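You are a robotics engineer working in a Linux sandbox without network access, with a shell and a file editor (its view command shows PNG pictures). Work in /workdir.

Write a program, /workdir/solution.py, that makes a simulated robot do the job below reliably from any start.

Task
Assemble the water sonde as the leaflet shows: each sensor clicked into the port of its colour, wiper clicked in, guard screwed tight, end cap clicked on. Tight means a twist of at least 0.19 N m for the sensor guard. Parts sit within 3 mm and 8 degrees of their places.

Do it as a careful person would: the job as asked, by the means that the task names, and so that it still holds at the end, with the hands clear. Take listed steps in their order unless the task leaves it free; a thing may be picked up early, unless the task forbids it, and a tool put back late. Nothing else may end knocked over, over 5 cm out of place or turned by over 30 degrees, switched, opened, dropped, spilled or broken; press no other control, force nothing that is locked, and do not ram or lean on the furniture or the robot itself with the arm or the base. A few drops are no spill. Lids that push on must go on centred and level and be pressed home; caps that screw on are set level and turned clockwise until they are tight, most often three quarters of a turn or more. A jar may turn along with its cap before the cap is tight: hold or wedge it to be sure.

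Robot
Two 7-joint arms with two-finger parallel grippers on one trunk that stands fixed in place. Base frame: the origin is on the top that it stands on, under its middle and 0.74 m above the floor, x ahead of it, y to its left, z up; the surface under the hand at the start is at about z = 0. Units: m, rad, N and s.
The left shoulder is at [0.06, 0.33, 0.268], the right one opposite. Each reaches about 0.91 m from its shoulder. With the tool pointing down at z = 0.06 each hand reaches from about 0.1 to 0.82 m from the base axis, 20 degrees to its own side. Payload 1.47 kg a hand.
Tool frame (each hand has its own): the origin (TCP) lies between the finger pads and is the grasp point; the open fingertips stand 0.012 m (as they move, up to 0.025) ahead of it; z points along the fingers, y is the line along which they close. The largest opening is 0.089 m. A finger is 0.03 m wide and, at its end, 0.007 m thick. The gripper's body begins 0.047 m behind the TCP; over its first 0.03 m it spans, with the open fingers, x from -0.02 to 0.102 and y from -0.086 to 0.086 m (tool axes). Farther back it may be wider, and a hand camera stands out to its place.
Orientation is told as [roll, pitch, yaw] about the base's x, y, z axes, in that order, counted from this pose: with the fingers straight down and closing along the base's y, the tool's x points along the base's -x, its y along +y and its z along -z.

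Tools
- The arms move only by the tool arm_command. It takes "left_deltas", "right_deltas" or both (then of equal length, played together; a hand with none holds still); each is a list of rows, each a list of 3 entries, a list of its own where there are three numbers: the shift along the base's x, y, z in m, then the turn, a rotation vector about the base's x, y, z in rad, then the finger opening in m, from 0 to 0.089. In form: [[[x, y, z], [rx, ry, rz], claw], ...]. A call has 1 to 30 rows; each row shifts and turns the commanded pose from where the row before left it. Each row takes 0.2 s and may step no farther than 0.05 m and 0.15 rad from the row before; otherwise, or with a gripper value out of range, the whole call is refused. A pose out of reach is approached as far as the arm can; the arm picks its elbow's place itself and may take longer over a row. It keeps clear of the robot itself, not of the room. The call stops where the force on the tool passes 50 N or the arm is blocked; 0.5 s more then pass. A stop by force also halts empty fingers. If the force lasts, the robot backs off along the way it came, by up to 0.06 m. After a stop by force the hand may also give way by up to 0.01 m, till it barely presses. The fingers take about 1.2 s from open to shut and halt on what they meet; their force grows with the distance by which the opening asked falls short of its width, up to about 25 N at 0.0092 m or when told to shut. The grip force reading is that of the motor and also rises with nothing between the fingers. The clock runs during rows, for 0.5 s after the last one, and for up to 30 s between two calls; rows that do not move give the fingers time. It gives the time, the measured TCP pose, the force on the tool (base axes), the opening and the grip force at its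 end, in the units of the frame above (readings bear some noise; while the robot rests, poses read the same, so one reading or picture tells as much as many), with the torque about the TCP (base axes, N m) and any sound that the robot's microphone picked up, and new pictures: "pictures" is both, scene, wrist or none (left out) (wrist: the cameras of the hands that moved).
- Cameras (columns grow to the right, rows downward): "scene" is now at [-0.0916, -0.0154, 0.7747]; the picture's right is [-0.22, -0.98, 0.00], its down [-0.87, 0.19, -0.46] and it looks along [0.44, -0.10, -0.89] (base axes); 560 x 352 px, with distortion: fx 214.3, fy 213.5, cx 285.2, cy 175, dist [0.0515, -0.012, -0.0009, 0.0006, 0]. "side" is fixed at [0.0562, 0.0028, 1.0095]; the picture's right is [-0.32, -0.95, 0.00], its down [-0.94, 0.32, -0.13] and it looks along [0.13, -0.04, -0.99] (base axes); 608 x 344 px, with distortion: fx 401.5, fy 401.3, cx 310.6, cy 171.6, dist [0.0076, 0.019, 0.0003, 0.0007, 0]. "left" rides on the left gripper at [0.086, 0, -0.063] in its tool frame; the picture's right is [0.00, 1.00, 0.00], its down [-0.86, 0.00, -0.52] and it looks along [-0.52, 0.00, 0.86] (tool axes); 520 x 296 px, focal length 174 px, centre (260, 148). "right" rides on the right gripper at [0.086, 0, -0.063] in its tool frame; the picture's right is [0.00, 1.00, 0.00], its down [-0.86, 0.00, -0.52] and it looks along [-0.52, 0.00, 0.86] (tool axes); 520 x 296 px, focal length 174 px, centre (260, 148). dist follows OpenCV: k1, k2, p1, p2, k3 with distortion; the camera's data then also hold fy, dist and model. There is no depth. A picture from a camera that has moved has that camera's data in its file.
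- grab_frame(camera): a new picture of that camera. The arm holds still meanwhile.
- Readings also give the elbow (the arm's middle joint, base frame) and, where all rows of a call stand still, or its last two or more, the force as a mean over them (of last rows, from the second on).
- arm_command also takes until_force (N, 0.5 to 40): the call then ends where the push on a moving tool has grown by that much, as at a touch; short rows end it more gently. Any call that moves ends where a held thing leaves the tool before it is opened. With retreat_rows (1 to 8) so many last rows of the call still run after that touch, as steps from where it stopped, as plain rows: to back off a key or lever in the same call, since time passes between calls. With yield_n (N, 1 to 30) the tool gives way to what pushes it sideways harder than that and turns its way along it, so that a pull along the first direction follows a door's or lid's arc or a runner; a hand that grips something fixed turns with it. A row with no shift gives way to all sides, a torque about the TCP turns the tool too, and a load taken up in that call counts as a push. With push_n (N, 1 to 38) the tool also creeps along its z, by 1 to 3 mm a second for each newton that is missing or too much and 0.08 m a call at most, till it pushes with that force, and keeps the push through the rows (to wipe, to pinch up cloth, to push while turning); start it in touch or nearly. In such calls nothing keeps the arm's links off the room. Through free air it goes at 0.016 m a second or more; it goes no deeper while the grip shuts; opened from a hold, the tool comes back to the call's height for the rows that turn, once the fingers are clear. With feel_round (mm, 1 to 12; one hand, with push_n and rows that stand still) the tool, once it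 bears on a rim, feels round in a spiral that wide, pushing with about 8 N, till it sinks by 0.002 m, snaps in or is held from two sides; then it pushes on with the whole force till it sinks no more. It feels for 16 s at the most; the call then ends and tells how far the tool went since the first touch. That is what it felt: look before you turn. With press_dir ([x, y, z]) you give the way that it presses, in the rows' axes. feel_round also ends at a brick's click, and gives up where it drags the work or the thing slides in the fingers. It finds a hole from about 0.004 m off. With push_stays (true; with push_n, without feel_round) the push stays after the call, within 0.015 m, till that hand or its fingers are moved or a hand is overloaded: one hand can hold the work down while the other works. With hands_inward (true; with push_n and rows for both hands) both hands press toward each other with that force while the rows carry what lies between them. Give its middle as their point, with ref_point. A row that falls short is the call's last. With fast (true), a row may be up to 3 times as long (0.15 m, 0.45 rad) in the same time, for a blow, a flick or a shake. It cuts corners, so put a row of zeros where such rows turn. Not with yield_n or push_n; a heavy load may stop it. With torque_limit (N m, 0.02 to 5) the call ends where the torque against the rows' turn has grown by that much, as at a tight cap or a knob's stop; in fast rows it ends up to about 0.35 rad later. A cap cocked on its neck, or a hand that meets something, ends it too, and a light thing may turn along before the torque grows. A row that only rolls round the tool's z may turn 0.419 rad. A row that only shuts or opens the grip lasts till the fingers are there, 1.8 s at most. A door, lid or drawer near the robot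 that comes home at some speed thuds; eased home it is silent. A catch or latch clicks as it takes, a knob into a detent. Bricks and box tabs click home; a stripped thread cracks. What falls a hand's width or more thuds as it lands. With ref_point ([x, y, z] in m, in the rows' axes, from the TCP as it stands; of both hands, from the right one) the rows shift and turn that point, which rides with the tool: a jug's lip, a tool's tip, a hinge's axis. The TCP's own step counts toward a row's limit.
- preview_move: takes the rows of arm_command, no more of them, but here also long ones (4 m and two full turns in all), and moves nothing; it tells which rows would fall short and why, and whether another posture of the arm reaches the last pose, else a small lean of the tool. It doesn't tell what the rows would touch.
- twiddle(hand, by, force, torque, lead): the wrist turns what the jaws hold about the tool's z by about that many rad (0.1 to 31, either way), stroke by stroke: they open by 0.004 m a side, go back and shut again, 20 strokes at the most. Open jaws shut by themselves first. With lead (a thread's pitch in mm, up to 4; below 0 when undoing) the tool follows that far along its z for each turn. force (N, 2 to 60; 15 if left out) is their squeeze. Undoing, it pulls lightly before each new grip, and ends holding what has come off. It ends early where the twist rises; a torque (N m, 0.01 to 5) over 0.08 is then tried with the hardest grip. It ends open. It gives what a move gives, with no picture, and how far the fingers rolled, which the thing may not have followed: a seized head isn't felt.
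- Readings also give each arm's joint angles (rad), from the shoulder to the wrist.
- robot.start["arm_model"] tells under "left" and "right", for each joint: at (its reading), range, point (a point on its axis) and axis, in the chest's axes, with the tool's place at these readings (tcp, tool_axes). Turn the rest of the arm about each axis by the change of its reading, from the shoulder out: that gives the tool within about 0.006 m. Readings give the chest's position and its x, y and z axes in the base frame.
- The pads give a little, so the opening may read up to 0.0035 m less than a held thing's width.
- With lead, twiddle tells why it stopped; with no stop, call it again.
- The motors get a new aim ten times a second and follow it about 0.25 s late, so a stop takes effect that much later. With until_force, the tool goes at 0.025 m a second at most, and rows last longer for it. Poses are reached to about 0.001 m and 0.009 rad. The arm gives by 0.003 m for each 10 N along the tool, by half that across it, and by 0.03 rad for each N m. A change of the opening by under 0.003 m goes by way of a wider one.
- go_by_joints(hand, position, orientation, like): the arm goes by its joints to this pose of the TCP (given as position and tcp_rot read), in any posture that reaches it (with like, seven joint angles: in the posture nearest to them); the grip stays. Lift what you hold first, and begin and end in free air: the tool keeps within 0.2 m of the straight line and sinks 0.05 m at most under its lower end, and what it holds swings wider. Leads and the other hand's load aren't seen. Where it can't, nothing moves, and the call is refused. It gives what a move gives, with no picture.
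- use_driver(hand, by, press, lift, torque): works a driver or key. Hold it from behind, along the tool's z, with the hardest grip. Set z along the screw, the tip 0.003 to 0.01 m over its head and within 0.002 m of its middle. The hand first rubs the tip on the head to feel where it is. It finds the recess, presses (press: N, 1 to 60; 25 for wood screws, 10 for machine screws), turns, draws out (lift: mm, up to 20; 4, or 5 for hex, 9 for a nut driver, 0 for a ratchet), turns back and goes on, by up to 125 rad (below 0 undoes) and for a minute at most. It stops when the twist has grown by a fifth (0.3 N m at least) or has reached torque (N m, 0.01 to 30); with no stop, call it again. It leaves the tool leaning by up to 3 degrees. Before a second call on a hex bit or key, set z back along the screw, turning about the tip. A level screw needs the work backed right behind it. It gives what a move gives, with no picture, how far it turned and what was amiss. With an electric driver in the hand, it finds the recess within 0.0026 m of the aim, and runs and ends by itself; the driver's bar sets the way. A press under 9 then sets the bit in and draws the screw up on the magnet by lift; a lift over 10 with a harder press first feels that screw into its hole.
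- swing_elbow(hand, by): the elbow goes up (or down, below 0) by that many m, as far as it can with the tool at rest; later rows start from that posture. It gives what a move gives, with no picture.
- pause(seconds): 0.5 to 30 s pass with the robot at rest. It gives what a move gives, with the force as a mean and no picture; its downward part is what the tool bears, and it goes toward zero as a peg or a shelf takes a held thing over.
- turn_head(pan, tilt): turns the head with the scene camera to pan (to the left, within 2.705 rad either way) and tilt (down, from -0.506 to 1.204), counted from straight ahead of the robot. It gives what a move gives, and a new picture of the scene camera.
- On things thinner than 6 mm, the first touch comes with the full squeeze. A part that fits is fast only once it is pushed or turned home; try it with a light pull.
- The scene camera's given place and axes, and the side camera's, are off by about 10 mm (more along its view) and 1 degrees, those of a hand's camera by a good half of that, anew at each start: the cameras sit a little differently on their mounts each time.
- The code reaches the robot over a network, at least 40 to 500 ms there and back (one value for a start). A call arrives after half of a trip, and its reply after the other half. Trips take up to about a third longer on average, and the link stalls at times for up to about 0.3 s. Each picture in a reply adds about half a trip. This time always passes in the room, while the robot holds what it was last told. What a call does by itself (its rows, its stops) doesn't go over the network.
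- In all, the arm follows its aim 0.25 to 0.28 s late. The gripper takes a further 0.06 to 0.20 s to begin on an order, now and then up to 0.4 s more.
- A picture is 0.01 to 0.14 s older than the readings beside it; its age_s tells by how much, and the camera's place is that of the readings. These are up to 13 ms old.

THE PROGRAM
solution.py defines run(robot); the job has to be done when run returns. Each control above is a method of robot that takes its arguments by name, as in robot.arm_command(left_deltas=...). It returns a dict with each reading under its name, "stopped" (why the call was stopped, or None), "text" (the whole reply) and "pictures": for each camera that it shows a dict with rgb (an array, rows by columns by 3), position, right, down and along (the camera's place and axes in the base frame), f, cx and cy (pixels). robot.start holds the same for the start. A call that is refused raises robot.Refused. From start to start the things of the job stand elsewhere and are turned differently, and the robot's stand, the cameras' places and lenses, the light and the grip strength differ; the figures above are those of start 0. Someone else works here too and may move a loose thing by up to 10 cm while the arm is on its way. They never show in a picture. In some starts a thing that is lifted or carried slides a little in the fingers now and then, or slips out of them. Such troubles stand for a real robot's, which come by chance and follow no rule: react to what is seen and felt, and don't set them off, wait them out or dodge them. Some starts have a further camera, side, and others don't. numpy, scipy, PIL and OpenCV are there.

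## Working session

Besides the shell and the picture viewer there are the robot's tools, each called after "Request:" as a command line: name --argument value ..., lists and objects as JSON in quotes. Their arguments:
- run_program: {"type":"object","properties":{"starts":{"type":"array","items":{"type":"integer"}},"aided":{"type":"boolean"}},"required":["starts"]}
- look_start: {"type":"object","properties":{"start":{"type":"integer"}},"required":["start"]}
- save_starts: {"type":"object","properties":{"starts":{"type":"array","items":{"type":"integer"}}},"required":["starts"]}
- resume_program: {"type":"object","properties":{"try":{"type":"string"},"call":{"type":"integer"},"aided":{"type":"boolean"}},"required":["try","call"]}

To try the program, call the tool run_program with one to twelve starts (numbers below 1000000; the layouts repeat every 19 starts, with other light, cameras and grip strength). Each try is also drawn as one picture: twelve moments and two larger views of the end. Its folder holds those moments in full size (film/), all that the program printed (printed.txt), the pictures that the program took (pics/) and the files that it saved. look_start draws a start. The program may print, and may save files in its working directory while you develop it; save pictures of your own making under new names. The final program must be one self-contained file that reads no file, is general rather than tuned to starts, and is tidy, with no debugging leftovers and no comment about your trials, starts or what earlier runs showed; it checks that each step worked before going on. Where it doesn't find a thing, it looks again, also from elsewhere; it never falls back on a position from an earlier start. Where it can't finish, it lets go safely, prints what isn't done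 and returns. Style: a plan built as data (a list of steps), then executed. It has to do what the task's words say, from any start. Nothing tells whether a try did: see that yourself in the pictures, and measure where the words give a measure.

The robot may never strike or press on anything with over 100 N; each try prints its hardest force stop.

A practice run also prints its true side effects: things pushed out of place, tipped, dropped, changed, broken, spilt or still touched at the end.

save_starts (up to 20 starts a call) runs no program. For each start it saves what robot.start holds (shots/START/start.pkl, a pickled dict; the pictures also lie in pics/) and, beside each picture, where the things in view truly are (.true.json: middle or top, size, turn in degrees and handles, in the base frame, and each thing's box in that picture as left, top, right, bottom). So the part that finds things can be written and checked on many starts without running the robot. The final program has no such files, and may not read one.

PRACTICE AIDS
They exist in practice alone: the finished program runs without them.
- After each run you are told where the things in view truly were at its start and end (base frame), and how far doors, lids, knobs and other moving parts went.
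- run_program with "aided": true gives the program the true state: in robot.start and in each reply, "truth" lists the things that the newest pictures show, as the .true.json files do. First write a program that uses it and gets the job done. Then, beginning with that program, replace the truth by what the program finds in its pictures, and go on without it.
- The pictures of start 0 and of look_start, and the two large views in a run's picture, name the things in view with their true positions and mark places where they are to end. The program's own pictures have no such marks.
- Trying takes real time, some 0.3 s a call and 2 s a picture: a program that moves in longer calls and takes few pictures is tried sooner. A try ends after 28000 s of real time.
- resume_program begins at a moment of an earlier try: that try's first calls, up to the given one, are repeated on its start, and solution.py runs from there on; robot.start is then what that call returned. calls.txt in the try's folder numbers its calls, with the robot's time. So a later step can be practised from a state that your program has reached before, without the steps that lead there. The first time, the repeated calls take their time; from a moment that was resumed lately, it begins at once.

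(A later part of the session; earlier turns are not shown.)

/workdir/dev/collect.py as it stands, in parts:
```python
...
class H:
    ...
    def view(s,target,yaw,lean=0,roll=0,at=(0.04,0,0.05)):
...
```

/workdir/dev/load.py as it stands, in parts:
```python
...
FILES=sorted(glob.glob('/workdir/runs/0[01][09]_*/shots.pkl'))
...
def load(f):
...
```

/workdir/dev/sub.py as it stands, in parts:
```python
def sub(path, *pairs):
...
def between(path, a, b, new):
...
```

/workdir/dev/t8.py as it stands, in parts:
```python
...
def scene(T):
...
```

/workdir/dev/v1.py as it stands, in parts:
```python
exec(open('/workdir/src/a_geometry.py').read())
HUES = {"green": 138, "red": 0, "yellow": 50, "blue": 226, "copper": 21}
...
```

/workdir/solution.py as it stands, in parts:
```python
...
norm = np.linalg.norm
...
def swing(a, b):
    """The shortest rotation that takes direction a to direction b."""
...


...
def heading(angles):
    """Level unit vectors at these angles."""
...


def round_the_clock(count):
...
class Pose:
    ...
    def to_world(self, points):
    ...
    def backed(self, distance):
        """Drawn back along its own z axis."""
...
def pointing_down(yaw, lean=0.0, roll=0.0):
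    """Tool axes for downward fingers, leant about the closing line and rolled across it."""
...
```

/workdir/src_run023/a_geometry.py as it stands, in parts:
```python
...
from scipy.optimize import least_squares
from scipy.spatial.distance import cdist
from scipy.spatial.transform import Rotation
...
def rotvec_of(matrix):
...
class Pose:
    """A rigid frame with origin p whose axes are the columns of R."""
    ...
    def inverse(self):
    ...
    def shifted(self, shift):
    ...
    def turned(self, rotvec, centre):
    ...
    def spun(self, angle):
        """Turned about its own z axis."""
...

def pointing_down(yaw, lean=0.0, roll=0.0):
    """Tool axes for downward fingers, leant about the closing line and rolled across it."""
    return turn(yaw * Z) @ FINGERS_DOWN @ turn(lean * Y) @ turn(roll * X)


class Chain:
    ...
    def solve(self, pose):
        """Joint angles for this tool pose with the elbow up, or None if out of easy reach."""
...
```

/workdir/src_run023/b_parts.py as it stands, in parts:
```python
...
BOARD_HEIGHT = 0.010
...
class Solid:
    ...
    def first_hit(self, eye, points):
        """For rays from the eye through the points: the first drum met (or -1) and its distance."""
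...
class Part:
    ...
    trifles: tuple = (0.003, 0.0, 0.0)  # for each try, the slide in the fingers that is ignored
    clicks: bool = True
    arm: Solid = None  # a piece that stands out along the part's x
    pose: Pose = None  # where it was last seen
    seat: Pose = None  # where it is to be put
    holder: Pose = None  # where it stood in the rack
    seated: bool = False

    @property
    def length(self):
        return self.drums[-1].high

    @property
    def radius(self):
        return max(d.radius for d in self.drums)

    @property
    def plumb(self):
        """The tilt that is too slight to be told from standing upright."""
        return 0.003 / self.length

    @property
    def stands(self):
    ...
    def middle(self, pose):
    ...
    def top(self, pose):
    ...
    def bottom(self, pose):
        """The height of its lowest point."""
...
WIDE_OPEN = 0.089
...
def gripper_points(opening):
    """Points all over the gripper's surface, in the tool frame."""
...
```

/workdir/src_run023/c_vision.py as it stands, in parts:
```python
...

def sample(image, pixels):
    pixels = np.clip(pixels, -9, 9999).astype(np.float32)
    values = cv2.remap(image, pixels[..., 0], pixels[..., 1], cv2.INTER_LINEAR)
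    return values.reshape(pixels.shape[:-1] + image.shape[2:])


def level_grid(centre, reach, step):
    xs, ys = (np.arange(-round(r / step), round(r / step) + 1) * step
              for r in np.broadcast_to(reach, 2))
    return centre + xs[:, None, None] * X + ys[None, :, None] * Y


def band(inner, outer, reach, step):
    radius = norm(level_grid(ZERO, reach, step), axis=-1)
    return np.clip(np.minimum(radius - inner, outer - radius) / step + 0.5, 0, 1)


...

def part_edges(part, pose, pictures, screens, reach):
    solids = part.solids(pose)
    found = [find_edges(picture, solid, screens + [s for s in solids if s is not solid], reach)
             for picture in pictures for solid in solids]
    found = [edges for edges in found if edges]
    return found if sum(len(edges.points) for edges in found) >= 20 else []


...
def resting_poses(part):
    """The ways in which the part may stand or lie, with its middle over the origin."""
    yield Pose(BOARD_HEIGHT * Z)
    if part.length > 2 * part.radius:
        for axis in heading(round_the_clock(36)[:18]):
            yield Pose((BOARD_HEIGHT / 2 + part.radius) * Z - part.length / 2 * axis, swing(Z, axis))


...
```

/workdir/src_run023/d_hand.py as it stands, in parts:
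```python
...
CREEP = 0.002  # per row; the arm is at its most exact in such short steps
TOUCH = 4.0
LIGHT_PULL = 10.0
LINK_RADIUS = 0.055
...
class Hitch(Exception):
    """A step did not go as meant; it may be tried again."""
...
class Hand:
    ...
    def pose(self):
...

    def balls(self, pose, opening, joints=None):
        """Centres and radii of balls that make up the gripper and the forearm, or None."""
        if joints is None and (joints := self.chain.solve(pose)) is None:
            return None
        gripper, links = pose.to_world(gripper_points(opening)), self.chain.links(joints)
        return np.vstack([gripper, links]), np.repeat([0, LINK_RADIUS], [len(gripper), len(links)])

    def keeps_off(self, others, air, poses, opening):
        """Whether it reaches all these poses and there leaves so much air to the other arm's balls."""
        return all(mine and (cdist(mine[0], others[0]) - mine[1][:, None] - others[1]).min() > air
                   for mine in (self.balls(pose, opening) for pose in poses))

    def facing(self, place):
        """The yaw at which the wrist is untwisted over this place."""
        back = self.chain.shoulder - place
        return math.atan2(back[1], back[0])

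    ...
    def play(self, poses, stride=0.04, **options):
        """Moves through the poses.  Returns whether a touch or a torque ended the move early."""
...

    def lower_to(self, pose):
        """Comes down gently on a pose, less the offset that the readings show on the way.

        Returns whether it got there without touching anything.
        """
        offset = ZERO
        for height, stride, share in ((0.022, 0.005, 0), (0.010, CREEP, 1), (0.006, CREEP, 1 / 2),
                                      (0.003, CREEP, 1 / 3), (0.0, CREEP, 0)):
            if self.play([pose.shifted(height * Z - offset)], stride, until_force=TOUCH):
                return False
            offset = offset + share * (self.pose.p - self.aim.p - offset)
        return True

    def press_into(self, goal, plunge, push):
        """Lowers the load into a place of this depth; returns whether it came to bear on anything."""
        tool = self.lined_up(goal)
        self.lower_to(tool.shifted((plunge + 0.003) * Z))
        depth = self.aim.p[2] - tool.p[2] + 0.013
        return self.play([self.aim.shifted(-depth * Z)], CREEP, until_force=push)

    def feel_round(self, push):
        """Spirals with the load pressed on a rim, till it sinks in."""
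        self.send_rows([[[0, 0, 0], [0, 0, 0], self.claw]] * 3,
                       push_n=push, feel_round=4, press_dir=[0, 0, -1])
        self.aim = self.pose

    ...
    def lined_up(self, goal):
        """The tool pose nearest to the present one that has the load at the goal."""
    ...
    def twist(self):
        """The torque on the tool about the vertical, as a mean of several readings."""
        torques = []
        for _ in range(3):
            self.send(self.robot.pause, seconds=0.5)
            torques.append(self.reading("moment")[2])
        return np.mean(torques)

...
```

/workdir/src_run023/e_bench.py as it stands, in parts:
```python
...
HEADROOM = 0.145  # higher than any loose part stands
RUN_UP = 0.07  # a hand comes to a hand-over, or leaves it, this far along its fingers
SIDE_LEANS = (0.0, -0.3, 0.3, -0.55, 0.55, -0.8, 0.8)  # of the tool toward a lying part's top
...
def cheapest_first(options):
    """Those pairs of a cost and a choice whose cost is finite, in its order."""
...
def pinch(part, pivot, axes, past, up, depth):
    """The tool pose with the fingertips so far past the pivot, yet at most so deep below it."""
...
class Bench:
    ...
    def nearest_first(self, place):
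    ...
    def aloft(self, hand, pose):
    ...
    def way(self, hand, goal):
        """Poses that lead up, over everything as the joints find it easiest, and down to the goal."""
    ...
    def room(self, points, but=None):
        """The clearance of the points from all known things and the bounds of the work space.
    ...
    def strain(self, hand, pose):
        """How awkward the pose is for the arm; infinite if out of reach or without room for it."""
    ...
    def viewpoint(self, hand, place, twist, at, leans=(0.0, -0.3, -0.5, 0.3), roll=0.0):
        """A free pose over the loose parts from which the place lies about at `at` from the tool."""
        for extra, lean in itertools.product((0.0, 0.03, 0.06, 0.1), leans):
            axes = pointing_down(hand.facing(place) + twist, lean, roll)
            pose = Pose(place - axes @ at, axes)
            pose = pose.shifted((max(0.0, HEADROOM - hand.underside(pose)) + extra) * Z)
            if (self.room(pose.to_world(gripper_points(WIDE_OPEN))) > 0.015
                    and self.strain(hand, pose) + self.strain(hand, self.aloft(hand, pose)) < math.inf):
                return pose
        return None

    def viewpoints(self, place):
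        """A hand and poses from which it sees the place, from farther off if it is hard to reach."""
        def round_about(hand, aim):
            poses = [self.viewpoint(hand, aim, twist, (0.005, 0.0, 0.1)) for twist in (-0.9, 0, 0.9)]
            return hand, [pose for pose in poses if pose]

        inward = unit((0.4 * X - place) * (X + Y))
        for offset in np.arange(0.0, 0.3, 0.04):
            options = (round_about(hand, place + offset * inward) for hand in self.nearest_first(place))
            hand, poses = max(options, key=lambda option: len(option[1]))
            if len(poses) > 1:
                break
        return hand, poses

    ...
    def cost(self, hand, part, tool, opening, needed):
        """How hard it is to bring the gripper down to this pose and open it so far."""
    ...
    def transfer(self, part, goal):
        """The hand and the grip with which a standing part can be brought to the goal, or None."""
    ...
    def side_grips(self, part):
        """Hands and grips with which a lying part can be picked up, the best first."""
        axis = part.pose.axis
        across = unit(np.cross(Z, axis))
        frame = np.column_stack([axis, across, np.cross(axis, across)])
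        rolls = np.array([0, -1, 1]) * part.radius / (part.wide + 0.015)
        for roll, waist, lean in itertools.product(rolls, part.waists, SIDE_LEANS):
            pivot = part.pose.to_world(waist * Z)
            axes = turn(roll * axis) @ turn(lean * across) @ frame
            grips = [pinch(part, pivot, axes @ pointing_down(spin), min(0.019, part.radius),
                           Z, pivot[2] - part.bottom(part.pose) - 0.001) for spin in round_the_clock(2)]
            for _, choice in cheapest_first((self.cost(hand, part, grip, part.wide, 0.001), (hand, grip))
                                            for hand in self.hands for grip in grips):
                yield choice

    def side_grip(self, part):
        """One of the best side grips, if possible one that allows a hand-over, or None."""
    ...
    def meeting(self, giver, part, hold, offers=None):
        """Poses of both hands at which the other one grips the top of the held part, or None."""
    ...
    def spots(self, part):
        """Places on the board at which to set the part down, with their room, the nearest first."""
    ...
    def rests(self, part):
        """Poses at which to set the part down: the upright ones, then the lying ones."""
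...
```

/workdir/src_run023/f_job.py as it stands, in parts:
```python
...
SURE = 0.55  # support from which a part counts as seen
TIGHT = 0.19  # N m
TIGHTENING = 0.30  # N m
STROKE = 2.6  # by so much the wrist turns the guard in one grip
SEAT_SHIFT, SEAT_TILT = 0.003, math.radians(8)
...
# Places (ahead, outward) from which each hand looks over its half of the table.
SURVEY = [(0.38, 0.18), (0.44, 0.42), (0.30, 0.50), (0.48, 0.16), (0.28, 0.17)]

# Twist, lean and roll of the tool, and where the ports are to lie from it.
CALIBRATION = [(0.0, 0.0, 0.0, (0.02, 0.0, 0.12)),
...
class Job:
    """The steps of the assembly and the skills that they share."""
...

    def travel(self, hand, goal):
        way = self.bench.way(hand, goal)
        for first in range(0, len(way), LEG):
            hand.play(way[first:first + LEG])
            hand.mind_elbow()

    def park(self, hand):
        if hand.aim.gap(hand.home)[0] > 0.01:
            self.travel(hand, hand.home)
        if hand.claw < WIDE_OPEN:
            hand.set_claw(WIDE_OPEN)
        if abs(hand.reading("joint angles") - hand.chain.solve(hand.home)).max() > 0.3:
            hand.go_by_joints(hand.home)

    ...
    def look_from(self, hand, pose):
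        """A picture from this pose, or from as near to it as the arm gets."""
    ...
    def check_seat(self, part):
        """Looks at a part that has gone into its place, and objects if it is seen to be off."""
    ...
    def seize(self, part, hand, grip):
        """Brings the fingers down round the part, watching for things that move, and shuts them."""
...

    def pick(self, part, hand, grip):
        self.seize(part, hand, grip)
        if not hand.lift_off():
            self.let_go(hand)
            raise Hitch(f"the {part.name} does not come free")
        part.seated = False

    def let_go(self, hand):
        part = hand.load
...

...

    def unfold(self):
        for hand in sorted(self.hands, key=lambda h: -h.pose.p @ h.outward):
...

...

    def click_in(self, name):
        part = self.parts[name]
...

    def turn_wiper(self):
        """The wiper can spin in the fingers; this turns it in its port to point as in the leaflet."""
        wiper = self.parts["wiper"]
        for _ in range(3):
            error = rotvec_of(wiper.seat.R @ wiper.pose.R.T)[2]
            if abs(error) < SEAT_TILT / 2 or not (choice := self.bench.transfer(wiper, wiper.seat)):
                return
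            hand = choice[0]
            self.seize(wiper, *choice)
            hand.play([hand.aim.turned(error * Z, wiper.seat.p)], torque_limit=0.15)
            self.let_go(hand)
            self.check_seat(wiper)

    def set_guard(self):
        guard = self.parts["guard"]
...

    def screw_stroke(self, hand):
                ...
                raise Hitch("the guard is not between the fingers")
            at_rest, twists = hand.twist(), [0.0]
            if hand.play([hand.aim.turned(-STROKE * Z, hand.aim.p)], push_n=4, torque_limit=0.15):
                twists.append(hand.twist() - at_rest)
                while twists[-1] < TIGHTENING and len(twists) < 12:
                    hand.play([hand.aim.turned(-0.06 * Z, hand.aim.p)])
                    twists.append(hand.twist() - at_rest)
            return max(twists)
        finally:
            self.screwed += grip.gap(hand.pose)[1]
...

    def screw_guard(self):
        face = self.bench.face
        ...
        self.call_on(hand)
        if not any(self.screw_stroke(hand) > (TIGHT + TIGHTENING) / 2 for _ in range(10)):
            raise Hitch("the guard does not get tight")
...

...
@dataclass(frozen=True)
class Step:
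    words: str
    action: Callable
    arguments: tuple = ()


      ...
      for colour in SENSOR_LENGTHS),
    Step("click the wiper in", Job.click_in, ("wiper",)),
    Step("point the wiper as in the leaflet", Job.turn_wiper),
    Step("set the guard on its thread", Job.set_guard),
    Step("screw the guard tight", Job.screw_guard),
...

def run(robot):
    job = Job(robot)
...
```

```bash
cd /workdir; cat > /tmp/e.py <<'E'
exec(open('dev/sub.py').read())
between('src/d_hand.py','    def lower_to(self','    def feel_round(','''    def lower_to(self, pose):
        """Comes down gently on a pose; returns whether it got there without touching anything.

        On the way, the readings correct what is known of the commanded pose.
        """
        for height, stride, trust in ((RUN_IN, 0.005, 0), (0.010, CREEP, 1), (0.006, CREEP, 1 / 2),
                                      (0.003, CREEP, 1 / 3), (0.0, CREEP, 0)):
            if self.play([pose.shifted(height * Z)], stride, until_force=TOUCH):
                return False
            self.aim = self.aim.shifted(trust * (self.pose.p - self.aim.p))
        return True

    def press_into(self, goal, plunge, push):
        """Lowers the load into a place of this depth; returns whether it came to bear there."""
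        tool, brink = self.lined_up(goal), plunge + 0.003
        stage = self.aim.p[2] - tool.p[2] - RUN_IN
        if stage < brink + RUN_IN or self.lower_to(tool.shifted(stage * Z)):
            self.lower_to(tool.shifted(brink * Z))
        height = self.aim.p[2] - tool.p[2]
        if height > brink + OVERRUN:
            return False
        return self.play([self.aim.shifted(-(height + OVERRUN) * Z)], CREEP, until_force=push)

''')
sub('src/d_hand.py',('''TOUCH = 4.0
''','''RUN_IN = 0.022  # the last stretch of a way down, which is crept
OVERRUN = 0.013  # by so much a place may be higher or deeper than expected
TOUCH = 4.0
'''),('''as a mean of several readings."""
        torques = []
        for _ in range(3):''','''as the median of several readings."""
        torques = []
        for _ in range(5):'''),('np.mean(torques)','np.median(torques)'))
between('src/f_job.py','    def turn_wiper(self','    def set_guard(','''    def turn_wiper(self):
        """The wiper can spin in the fingers, so this turns it in its port till it points right."""
        wiper = self.parts["wiper"]
        for _ in range(3):
            if abs(wiper.skew) > SEAT_TILT / 2 and (choice := self.bench.transfer(wiper, wiper.seat)):
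                hand, grip = choice
                self.seize(wiper, hand, grip)
                hand.play([hand.aim.turned(-wiper.skew * Z, wiper.seat.p)], torque_limit=SNUG)
                self.let_go(hand)
                self.check_seat(wiper)
        if abs(wiper.skew) > SEAT_TILT:
            raise Hitch("the wiper points the wrong way")

''')
sub('src/b_parts.py',('''    @property
    def wide(self)''','''    @property
    def skew(self):
        """How far it is turned from its seat, about the vertical."""
        return rotvec_of(self.pose.R @ self.seat.R.T)[2]

    @property
    def wide(self)'''))
sub('src/f_job.py',('''TIGHT = 0.19  # N m
TIGHTENING = 0.30  # N m
''','''SNUG, TIGHT, FIRM = 0.15, 0.19, 0.26  # twists, in N m
'''),('''            at_rest, twists = hand.twist(), [0.0]
            if hand.play([hand.aim.turned(-STROKE * Z, hand.aim.p)], push_n=4, torque_limit=0.15):
                twists.append(hand.twist() - at_rest)
                while twists[-1] < TIGHTENING and len(twists) < 12:
                    hand.play([hand.aim.turned(-0.06 * Z, hand.aim.p)])
                    twists.append(hand.twist() - at_rest)
            return max(twists)
''','''            at_rest, twists = hand.twist(), [0.0, 0.0]
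            if hand.play([hand.aim.spun(STROKE)], push_n=4, torque_limit=SNUG):
                while min(twists[-2:]) < FIRM and len(twists) < 14:
                    hand.play([hand.aim.spun(0.06)])
                    twists.append(hand.twist() - at_rest)
            return max(map(min, itertools.pairwise(twists)))
'''),('(TIGHT + TIGHTENING) / 2','(TIGHT + FIRM) / 2'))
E
python /tmp/e.py; cat > dev/t26.py <<'E'
import sys; __name__='x'; exec(open('/workdir/dev/t8.py').read())
# map of places at which the standing cap/guard can be brought to its seat
name=sys.argv[1]; bx,by=float(sys.argv[2]),float(sys.argv[3])
T=pickle.load(open(FILES[1],'rb'))[0]['scene']['truth']
T['sonde body']['centre']=[bx,by,0]; T['end cap']['centre']=[bx+.18,by+0.28,0.024]
job=scene(T); b=job.bench
for h in job.hands: h.aim=h.home
for p in b.parts.values():
    if p.name==name: break
    p.pose=p.seat; p.seated=True
ys=np.arange(-.54,by+.01,.04); print(name,bx,by,'y from %.2f'%ys[0])
for x in np.arange(.09,.32,.03):
    row=''
    for y in ys:
        on=x>bx-.09 and abs(y-by)<.31
        p.pose=Pose([x,y,.01*on])
        if b.room(p.pose.p[None],but=p)<.032: row+='#'; continue
        ch=b.transfer(p,p.seat)
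        row+=ch[0].side[0] if ch else 'm' if any(b.transfer(p,r) for r in b.rests(p)[:1]) else '.'
    print('%.2f'%x,row,flush=True)
E
export OMP_NUM_THREADS=1; (timeout 560 python dev/t26.py "end cap" .252 -.095 > /tmp/m1.txt &  timeout 560 python dev/t26.py guard .302 .005 > /tmp/m2.txt; wait); cat /tmp/m1.txt /tmp/m2.txt
```

```text
end cap 0.252 -0.095 y from -0.54
0.09 rrr#####.r.#
0.12 rrrr####rlr.
0.15 rrrrr##rrll.
0.18 rrrrrrrrrl##
0.21 rrrrrrrrr###
0.24 rrrrrrrrr###
0.27 rrrrrrrrr###
0.30 rrrrrrrrr###
guard 0.302 0.005 y from -0.54
0.09 rrr#####rrr###
0.12 rrrr####rrrr##
0.15 rrrrr##rrrrrrr
0.18 rrrrrrrrrrrrrr
0.21 rrrrrrrrrlrrr#
0.24 rrrrrrrrrrrr##
0.27 rrrrrrrrrrrr##
0.30 rrrrrrrrrrrr##
```

```bash
cd /workdir; cat > dev/t27.py <<'E'
import sys; __name__='x'; exec(open('/workdir/dev/t8.py').read())
# map round the lying guard of layout 3 or 10: side grip (lower case) and meeting (upper case)
f=[f for f in FILES if f.split('/')[-2].endswith('start'+sys.argv[1])][0]
job=scene(pickle.load(open(f,'rb'))[0]['scene']['truth']); b=job.bench
for h in job.hands: h.aim=h.home
for p in b.parts.values():
    if p.name=='guard': break
    p.pose=p.seat; p.seated=True
base=p.pose; bx,by,_=b.face.p; print(p.middle(base))
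for dx in np.arange(-.08,.081,.04):
    row=''
    for dy in np.arange(-.08,.081,.04):
        p.pose=base.shifted([dx,dy,0]); x,y,_=p.middle(p.pose)
        if x>bx-.09 and abs(y-by)<.31: p.pose=p.pose.shifted(.01*Z)
        if b.room(np.linspace(p.pose.p,p.top(p.pose),9)[1:-1],but=p)<.02: row+='#'; continue
        ch=b.side_grip(p)
        row+='.' if not ch else ch[0].side[0].upper() if b.meeting(ch[0],p,ch[1].inverse()@p.pose) else ch[0].side[0]
    print('%.2f'%dx,row,flush=True)
E
export OMP_NUM_THREADS=1; (timeout 560 python dev/t27.py 3 > /tmp/m1.txt &  timeout 560 python dev/t27.py 10 > /tmp/m2.txt; wait); cat /tmp/m1.txt /tmp/m2.txt; grep -h -A4 "no longer\|not between" runs/01[4-9]*/dev.log runs/023*/dev.log | grep "HITCH\|found\|see" | cut -c17-90 | head -30
```

```text
[ 0.14 -0.18  0.03]
-0.08 #.R.#
-0.04 #.LR#
0.00 #RRRL
0.04 RRRRL
0.08 RRLR#
[ 0.28 -0.5   0.03]
-0.08 RRRRR
HITCH the end cap is not between the fingers
  see end cap 0.57 0.23 0.23 at [ 223. -328.   23.] tilt 3.4 | err [ 1.5 -
  see end cap 0.73 0.72 at [ 221. -327.   23.] tilt 1.8 | err [ 0.3 -0.3 -
HITCH the blue sensor is not between the fingers
  see blue sensor 0.87 0.87 0.06 at [251. 238.  58.] tilt 0.3 | err [-0.8 
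  found blue sensor at [251. 238.  58.] tilt 0.0 | err [-0.7  0.3  0.2] T0
HITCH the blue sensor is not between the fingers
  see blue sensor 0.88 0.88 at [251. 238.  58.] tilt 0.2 | err [-0.6  0.3 
  found blue sensor at [251. 238.  58.] tilt 0.0 | err [-0.6  0.4 -0. ] T0
HITCH the blue sensor is not between the fingers
  see blue sensor 0.84 0.84 0.10 at [251. 238.  58.] tilt 0.2 | err [-0.7 
  found blue sensor at [251. 238.  58.] tilt 0.0 | err [-0.6  0.2  0.1] T0
HITCH the blue sensor is not between the fingers
HITCH the green sensor is no longer where it was
  see green sensor 0.84 0.22 0.11 at [425. 237.  18.] tilt 91.7 | err [ 0.
  see green sensor 0.89 0.88 0.26 at [425. 237.  18.] tilt 90.7 | err [ 0.
  found green sensor at [425. 237.  17.] tilt 90.0 | err [ 0.8 -0.9  0.5] 
 HITCH the wiper is no longer where it was
   see wiper 0.53 0.37 0.30 at [502.  44.  47.] tilt 6.2 yaw 54 | err [ 18
   found wiper at [502.  44.  47.] tilt 6.2 yaw 54 | err [ 186.5 -207.8   
 HITCH the wiper is no longer where it was
 HITCH the wiper is no longer where it was
   see wiper 0.52 0.42 0.35 at [503.  42.  45.] tilt 5.3 yaw 41 | err [ 18
   found wiper at [503.  42.  45.] tilt 5.3 yaw 41 | err [ 187.2 -209.9   
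 HITCH the wiper is no longer where it was
 HITCH the end cap is no longer where it was
   see end cap 0.36 0.23 0.21 at [ 264. -232.   23.] tilt 26.7 | err [-9.6
   see end cap 0.18 0.14 at [287. 133.  22.] tilt 7.2 | err [ 12.5 363.8  
   see end cap 0.26 0.20 0.14 at [ 271. -285.   25.] tilt 10.5 | err [ -3.
 HITCH the end cap is no longer where it was
```

```bash
cd /workdir; sed -i 's/        ch=b.side_grip(p)/        t=time.time(); ch=b.side_grip(p); print(dx,dy,ch and eul(ch[1]),"%.0fs"%(time.time()-t),file=sys.stderr,flush=True)/' dev/t27.py; (OMP_NUM_THREADS=1 timeout 3000 python dev/t27.py 10 > /tmp/m2.txt 2>/tmp/m2.err &) ; awk 'length>100{print FILENAME":"FNR": "$0}' src/*.py | cut -c5-; python -m pyflakes --version; which ruff flake8 pylint
```

```text
b_parts.py:98:         behind, ahead = (self.first_hit(eye, points + shift * normals)[0] for shift in (-1e-4, 1e-4))
c_vision.py:234:             yield Pose((BOARD_HEIGHT / 2 + part.radius) * Z - part.length / 2 * axis, swing(Z, axis))
c_vision.py:271:             if all(norm(part.middle(pose) - other) > 0.02 for other in kept) and possible(part, pose):
c_vision.py:339:     starts = [pose.turned(tilt * closing_line, pads).shifted(drop * (closing_line[2] * closing_line - Z))
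d_hand.py:82:         """Whether it reaches all these poses and there leaves so much air to the other arm's balls."""
e_bench.py:66:         """Poses that lead up, over everything as the joints find it easiest, and down to the goal."""
e_bench.py:91:         return (free or norm(pose.p - part.seat.p) < part.plunge + 0.003) and part.bottom(pose) > -0.005
e_bench.py:107:         """A free pose over the loose parts from which the place lies about at `at` from the tool."""
e_bench.py:113:                     and self.strain(hand, pose) + self.strain(hand, self.aloft(hand, pose)) < math.inf):
e_bench.py:118:         """A hand and poses from which it sees the place, from farther off if it is hard to reach."""
e_bench.py:120:             poses = [self.viewpoint(hand, aim, twist, (0.005, 0.0, 0.1)) for twist in (-0.9, 0, 0.9)]
e_bench.py:125:             options = (round_about(hand, place + offset * inward) for hand in self.nearest_first(place))
e_bench.py:140:             cost = self.strain(watcher, pose) + 20 * distance - 5 * abs(heading(yaw) @ holder.pose.R[:, 1])
e_bench.py:143:                      if watcher.keeps_off(holding, 0.05, self.way(watcher, pose)[::-1], WIDE_OPEN)), None)
e_bench.py:169:         tools = [goal.spun(spin) @ back for spin in ([0] if part.arm and goal is part.seat else spins)]
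e_bench.py:197:                            Z, pivot[2] - part.bottom(part.pose) - 0.001) for spin in round_the_clock(2)]
e_bench.py:198:             for _, choice in cheapest_first((self.cost(hand, part, grip, part.wide, 0.001), (hand, grip))
f_job.py:73:             yield [self.look_from(hand, Pose(ahead * X + outward * hand.outward + 0.3 * Z, hand.home.R))
f_job.py:226:         """Passes a load that is held by its side to the other hand; returns whether there is a way."""
f_job.py:259:         spot = max(self.bench.spots(part), key=lambda spot: spot[1] + spot[0] @ hand.outward / 10)[0]
f_job.py:290:             choice = self.bench.transfer(part, part.seat) if part.stands else self.bench.side_grip(part)
f_job.py:305:         """Notes that the load has fallen: into its seat if it was over that, else onto the table."""
f_job.py:386:             if abs(wiper.skew) > SEAT_TILT / 2 and (choice := self.bench.transfer(wiper, wiper.seat)):
python3.13: No module named pyflakes
which: no ruff in (/usr/local/sbin:/usr/local/bin:/usr/sbin:/usr/bin:/sbin:/bin)
which: no flake8 in (/usr/local/sbin:/usr/local/bin:/usr/sbin:/usr/bin:/sbin:/bin)
which: no pylint in (/usr/local/sbin:/usr/local/bin:/usr/sbin:/usr/bin:/sbin:/bin)
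```

```bash
cd /workdir; cat > /tmp/e.py <<'E'
exec(open('dev/sub.py').read())
sub('src/b_parts.py',('''        behind, ahead = (self.first_hit(eye, points + shift * normals)[0] for shift in (-1e-4, 1e-4))
''','''        behind, ahead = (self.first_hit(eye, points + step * normals)[0] for step in (-1e-4, 1e-4))
'''))
sub('src/c_vision.py',('''        for axis in heading(round_the_clock(36)[:18]):
            yield Pose((BOARD_HEIGHT / 2 + part.radius) * Z - part.length / 2 * axis, swing(Z, axis))
''','''        middle = (BOARD_HEIGHT / 2 + part.radius) * Z
        for axis in heading(round_the_clock(36)[:18]):
            yield Pose(middle, swing(Z, axis)).backed(part.length / 2)
'''),('''            if all(norm(part.middle(pose) - other) > 0.02 for other in kept) and possible(part, pose):
                kept.append(part.middle(pose))
''','''            middle = part.middle(pose)
            if all(norm(middle - other) > 0.02 for other in kept) and possible(part, pose):
                kept.append(middle)
'''),('''    starts = [pose.turned(tilt * closing_line, pads).shifted(drop * (closing_line[2] * closing_line - Z))
''','''    downhill = closing_line[2] * closing_line - Z
    starts = [pose.turned(tilt * closing_line, pads).shifted(drop * downhill)
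'''))
sub('src/d_hand.py',('''"""Whether it reaches all these poses and there leaves so much air to the other arm's balls."""''','''"""Whether it reaches all these poses, and with so much air to the other arm's balls."""'''))
sub('src/e_bench.py',('''"""Poses that lead up, over everything as the joints find it easiest, and down to the goal."""''','''"""Poses that lead up, across as the joints find it easiest, and down to the goal."""'''),
('''        return (free or norm(pose.p - part.seat.p) < part.plunge + 0.003) and part.bottom(pose) > -0.005
''','''        in_seat = norm(pose.p - part.seat.p) < part.plunge + 0.003
        return (free or in_seat) and part.bottom(pose) > -0.005
'''),('''"""A free pose over the loose parts from which the place lies about at `at` from the tool."""''','''"""A free pose over the loose parts that has the place near `at` in the tool frame."""'''),
('''            if (self.room(pose.to_world(gripper_points(WIDE_OPEN))) > 0.015
                    and self.strain(hand, pose) + self.strain(hand, self.aloft(hand, pose)) < math.inf):
''','''            if (self.room(pose.to_world(gripper_points(WIDE_OPEN))) > 0.015
                    and self.strain(hand, pose) < math.inf
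                    and self.strain(hand, self.aloft(hand, pose)) < math.inf):
'''),('''"""A hand and poses from which it sees the place, from farther off if it is hard to reach."""
        def round_about(hand, aim):
            poses = [self.viewpoint(hand, aim, twist, (0.005, 0.0, 0.1)) for twist in (-0.9, 0, 0.9)]
''','''"""A hand and poses from which it sees the place, from farther off if need be."""
        def round_about(hand, aim):
            poses = [self.viewpoint(hand, aim, twist, CLOSE_UP) for twist in (-0.9, 0.0, 0.9)]
'''),('''        for offset in np.arange(0.0, 0.3, 0.04):
            options = (round_about(hand, place + offset * inward) for hand in self.nearest_first(place))
''','''        for aim in np.linspace(place, place + 0.28 * inward, 8):
            options = (round_about(hand, aim) for hand in self.nearest_first(place))
'''),('''RUN_UP = 0.07''','''CLOSE_UP = (0.005, 0.0, 0.1)  # where a thing lies in the tool frame when it is looked at
RUN_UP = 0.07'''),('''            cost = self.strain(watcher, pose) + 20 * distance - 5 * abs(heading(yaw) @ holder.pose.R[:, 1])
            options.append((cost, pose))
        return next((pose for _, pose in cheapest_first(options)
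                     if watcher.keeps_off(holding, 0.05, self.way(watcher, pose)[::-1], WIDE_OPEN)), None)
''','''            sideways = abs(heading(yaw) @ holder.pose.R[:, 1])
            options.append((self.strain(watcher, pose) + 20 * distance - 5 * sideways, pose))
        for _, pose in cheapest_first(options):
            if watcher.keeps_off(holding, 0.05, self.way(watcher, pose)[::-1], WIDE_OPEN):
                return pose
        return None
'''),('''        tools = [goal.spun(spin) @ back for spin in ([0] if part.arm and goal is part.seat else spins)]
''','''        if part.arm and goal is part.seat:
            spins = [0.0]
        tools = [goal.spun(spin) @ back for spin in spins]
'''),('''            grips = [pinch(part, pivot, axes @ pointing_down(spin), min(0.019, part.radius),
                           Z, pivot[2] - part.bottom(part.pose) - 0.001) for spin in round_the_clock(2)]
            for _, choice in cheapest_first((self.cost(hand, part, grip, part.wide, 0.001), (hand, grip))
                                            for hand in self.hands for grip in grips):
                yield choice
''','''            past, depth = min(0.019, part.radius), pivot[2] - part.bottom(part.pose) - 0.001
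            grips = [pinch(part, pivot, axes @ pointing_down(spin), past, Z, depth)
                     for spin in round_the_clock(2)]
            options = [(self.cost(hand, part, grip, part.wide, 0.001), (hand, grip))
                       for hand in self.hands for grip in grips]
            yield from (choice for _, choice in cheapest_first(options))
'''))
sub('src/f_job.py',('''            yield [self.look_from(hand, Pose(ahead * X + outward * hand.outward + 0.3 * Z, hand.home.R))
''','''            middle = ahead * X + SURVEY_HEIGHT * Z
            yield [self.look_from(hand, Pose(middle + outward * hand.outward, hand.home.R))
'''),('''(0.28, 0.17)]
''','''(0.28, 0.17)]
SURVEY_HEIGHT = 0.30
'''),('''"""Passes a load that is held by its side to the other hand; returns whether there is a way."""''','''"""Passes a load that is held by its side to the other hand; returns whether it could."""'''),
('''        spot = max(self.bench.spots(part), key=lambda spot: spot[1] + spot[0] @ hand.outward / 10)[0]
''','''        spot = cheapest_first((-room - spot @ hand.outward / 10, spot)
                              for spot, room in self.bench.spots(part))[0][1]
'''),('''            choice = self.bench.transfer(part, part.seat) if part.stands else self.bench.side_grip(part)
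''','''            choice = (self.bench.transfer(part, part.seat) if part.stands
                      else self.bench.side_grip(part))
'''),('''"""Notes that the load has fallen: into its seat if it was over that, else onto the table."""''','''"""Notes that the load has fallen: into its seat if it was over it, else on the table."""'''),
('''    Step("click the wiper in", Job.click_in, ("wiper",)),
    Step("point the wiper as in the leaflet", Job.turn_wiper),
''','''    Step("click the wiper in, pointing as in the leaflet", Job.click_wiper_in),
'''))
between('src/f_job.py','    def turn_wiper(self','    def set_guard(','''    def click_wiper_in(self):
        """The wiper can spin in the fingers, so it is turned in its port till it points right."""
        wiper = self.parts["wiper"]
        self.click_in(wiper.name)
        for _ in range(3):
            choice = abs(wiper.skew) > SEAT_TILT / 2 and self.bench.transfer(wiper, wiper.seat)
            if not choice:
                break
            hand, grip = choice
            self.seize(wiper, hand, grip)
            hand.play([hand.aim.turned(-wiper.skew * Z, wiper.seat.p)], torque_limit=SNUG)
            self.let_go(hand)
            self.check_seat(wiper)
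        if abs(wiper.skew) > SEAT_TILT:
            raise Hitch("the wiper points the wrong way")

''')
E
python /tmp/e.py; awk 'length>100{print FILENAME":"FNR}' src/*.py; dev/build.sh; python - <<'E'
import ast,re
s=open('/workdir/solution.py').read(); t=ast.parse(s)
names=[n.name for n in ast.walk(t) if isinstance(n,(ast.FunctionDef,ast.ClassDef))]+[x.id for n in t.body if isinstance(n,ast.Assign) for x in ast.walk(n) if isinstance(x,ast.Name) and isinstance(x.ctx,ast.Store)]+[a.asname or a.name for n in t.body if isinstance(n,(ast.Import,ast.ImportFrom)) for a in n.names]
print('unused',[n for n in set(names) if len(re.findall(r'\b'+n+r'\b',s))<2])
print('nodoc',[n.name for n in ast.walk(t) if isinstance(n,(ast.FunctionDef,ast.ClassDef)) and not ast.get_docstring(n) and n.end_lineno-n.lineno>2])
E
cat /tmp/m2.txt; tail -n 12 /tmp/m2.err
```

```text
1721 solution.py
unused ['run', '__matmul__']
nodoc ['sample', 'level_grid', 'part_edges', 'Step', 'run', '__init__', '__init__', 'ring_map', 'top_view', '__init__', '__init__', '__init__', 'travel', 'park', 'pick', 'let_go', 'unfold', 'click_in', 'screw_guard', 'arrived']
-0.08 -0.08 [ 0.  0. 90.] 12s
```

```bash
cd /workdir; cat > /tmp/e.py <<'E'
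exec(open('dev/sub.py').read())
def doc(path,*pairs):
    sub(path,*[(h+'\n',h+'\n'+' '*(len(h)-len(h.lstrip())+4)+'"""'+d+'"""\n') for h,d in pairs])
doc('src/c_vision.py',('def sample(image, pixels):',"The image's values at these pixels, and 0 outside it."),
('def level_grid(centre, reach, step):','Points on the level plane through the centre, up to reach from it along x and y.'),
('def band(inner, outer, reach, step):','A ring-shaped mask on a level grid.'),
('def part_edges(part, pose, pictures, screens, reach):',"The part's edges in all the pictures, or none if too little of it is in view."))
doc('src/f_job.py',('    def travel(self, hand, goal):','Takes the hand to the goal, clear of everything on the table.'),
('    def park(self, hand):','Brings an empty hand home, open and with the elbow up.'),
('    def pick(self, part, hand, grip):','Grips the part and lifts it off whatever it rests on.'),
('    def let_go(self, hand):','Leaves the load where it is now.'),
('    def unfold(self):','Brings both arms out to the sides with the wrists untwisted.'),
('    def click_in(self, name):','Presses a part into its seat till a click is heard, and looks that it sits right.'),
('    def set_guard(self):','Lowers the guard round the sensors, knurl up, till it bears on its thread.'),
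('    def screw_guard(self):','Turns the guard till it is tight, and looks that it has gone all the way down.'),
('def run(robot):','Carries out the plan, and tells what is left of it if a step cannot be done.'))
sub('src/f_job.py',('class Step:\n','class Step:\n    """One entry of the plan: what it is called, and the method of Job that does it."""\n\n'))
E
python /tmp/e.py; awk 'length>100{print FILENAME":"FNR}' src/*.py; dev/build.sh dev/hook.py; sleep 420; cat /tmp/m2.txt; tail -n 12 /tmp/m2.err
```

```text
1818 solution.py
[ 0.28 -0.5   0.03]
-0.08 RRRRR
-0.08 -0.08 [ 0.  0. 90.] 12s
-0.08 -0.04 [ 0.  0. 90.] 12s
-0.08 0.0 [17.  0. 90.] 106s
-0.08 0.039999999999999994 [17.  0. 90.] 113s
-0.08 0.08 [-18.  16. -95.] 82s
-0.04 -0.08 [ 0.  0. 90.] 8s
-0.04 -0.04 [ 0.  0. 90.] 8s
```

```bash
cd /workdir; pkill -f dev/t27.py; cat > /tmp/e.py <<'E'
exec(open('dev/sub.py').read())
between('src/d_hand.py','    def balls(self','    def facing(','''    def balls(self, pose, opening, joints=None):
        """The gripper and the forearm, each as centres and a radius; None if out of reach."""
        if joints is None and (joints := self.chain.solve(pose)) is None:
            return None
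        gripper, links = pose.to_world(gripper_points(opening)), self.chain.links(joints)
        return [(gripper, 0.0), (links, LINK_RADIUS)]

    def keeps_off(self, others, air, poses, opening):
        """Whether it reaches all these poses, and with so much air to the other arm's balls."""
        return all(mine and air_between(mine, others) > air
                   for mine in (self.balls(pose, opening) for pose in poses))

''')
sub('src/a_geometry.py',('from scipy.spatial.distance import cdist','from scipy.spatial import KDTree'),
('def pointing_down(','''def air_between(these, those):
    """The least distance between two bodies, each a list of pairs of ball centres and a radius."""
    return min(KDTree(centres).query(others)[0].min() - radius - other_radius
               for centres, radius in these for others, other_radius in those)


def pointing_down('''))
E
python /tmp/e.py; awk 'length>100{print FILENAME":"FNR}' src/*.py; dev/build.sh dev/hook.py; OMP_NUM_THREADS=1 timeout 550 python dev/t27.py 10 2>/tmp/m2.err; cut -d']' -f2 /tmp/m2.err | tr '\n' ' '
```

```text
1824 solution.py
[ 0.28 -0.5   0.03]
-0.08 RRRRR
-0.04 RRRRR
 11s  11s  56s  61s  54s  8s  9s  60s  50s  53s  9s  9s  8s  8s 
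```

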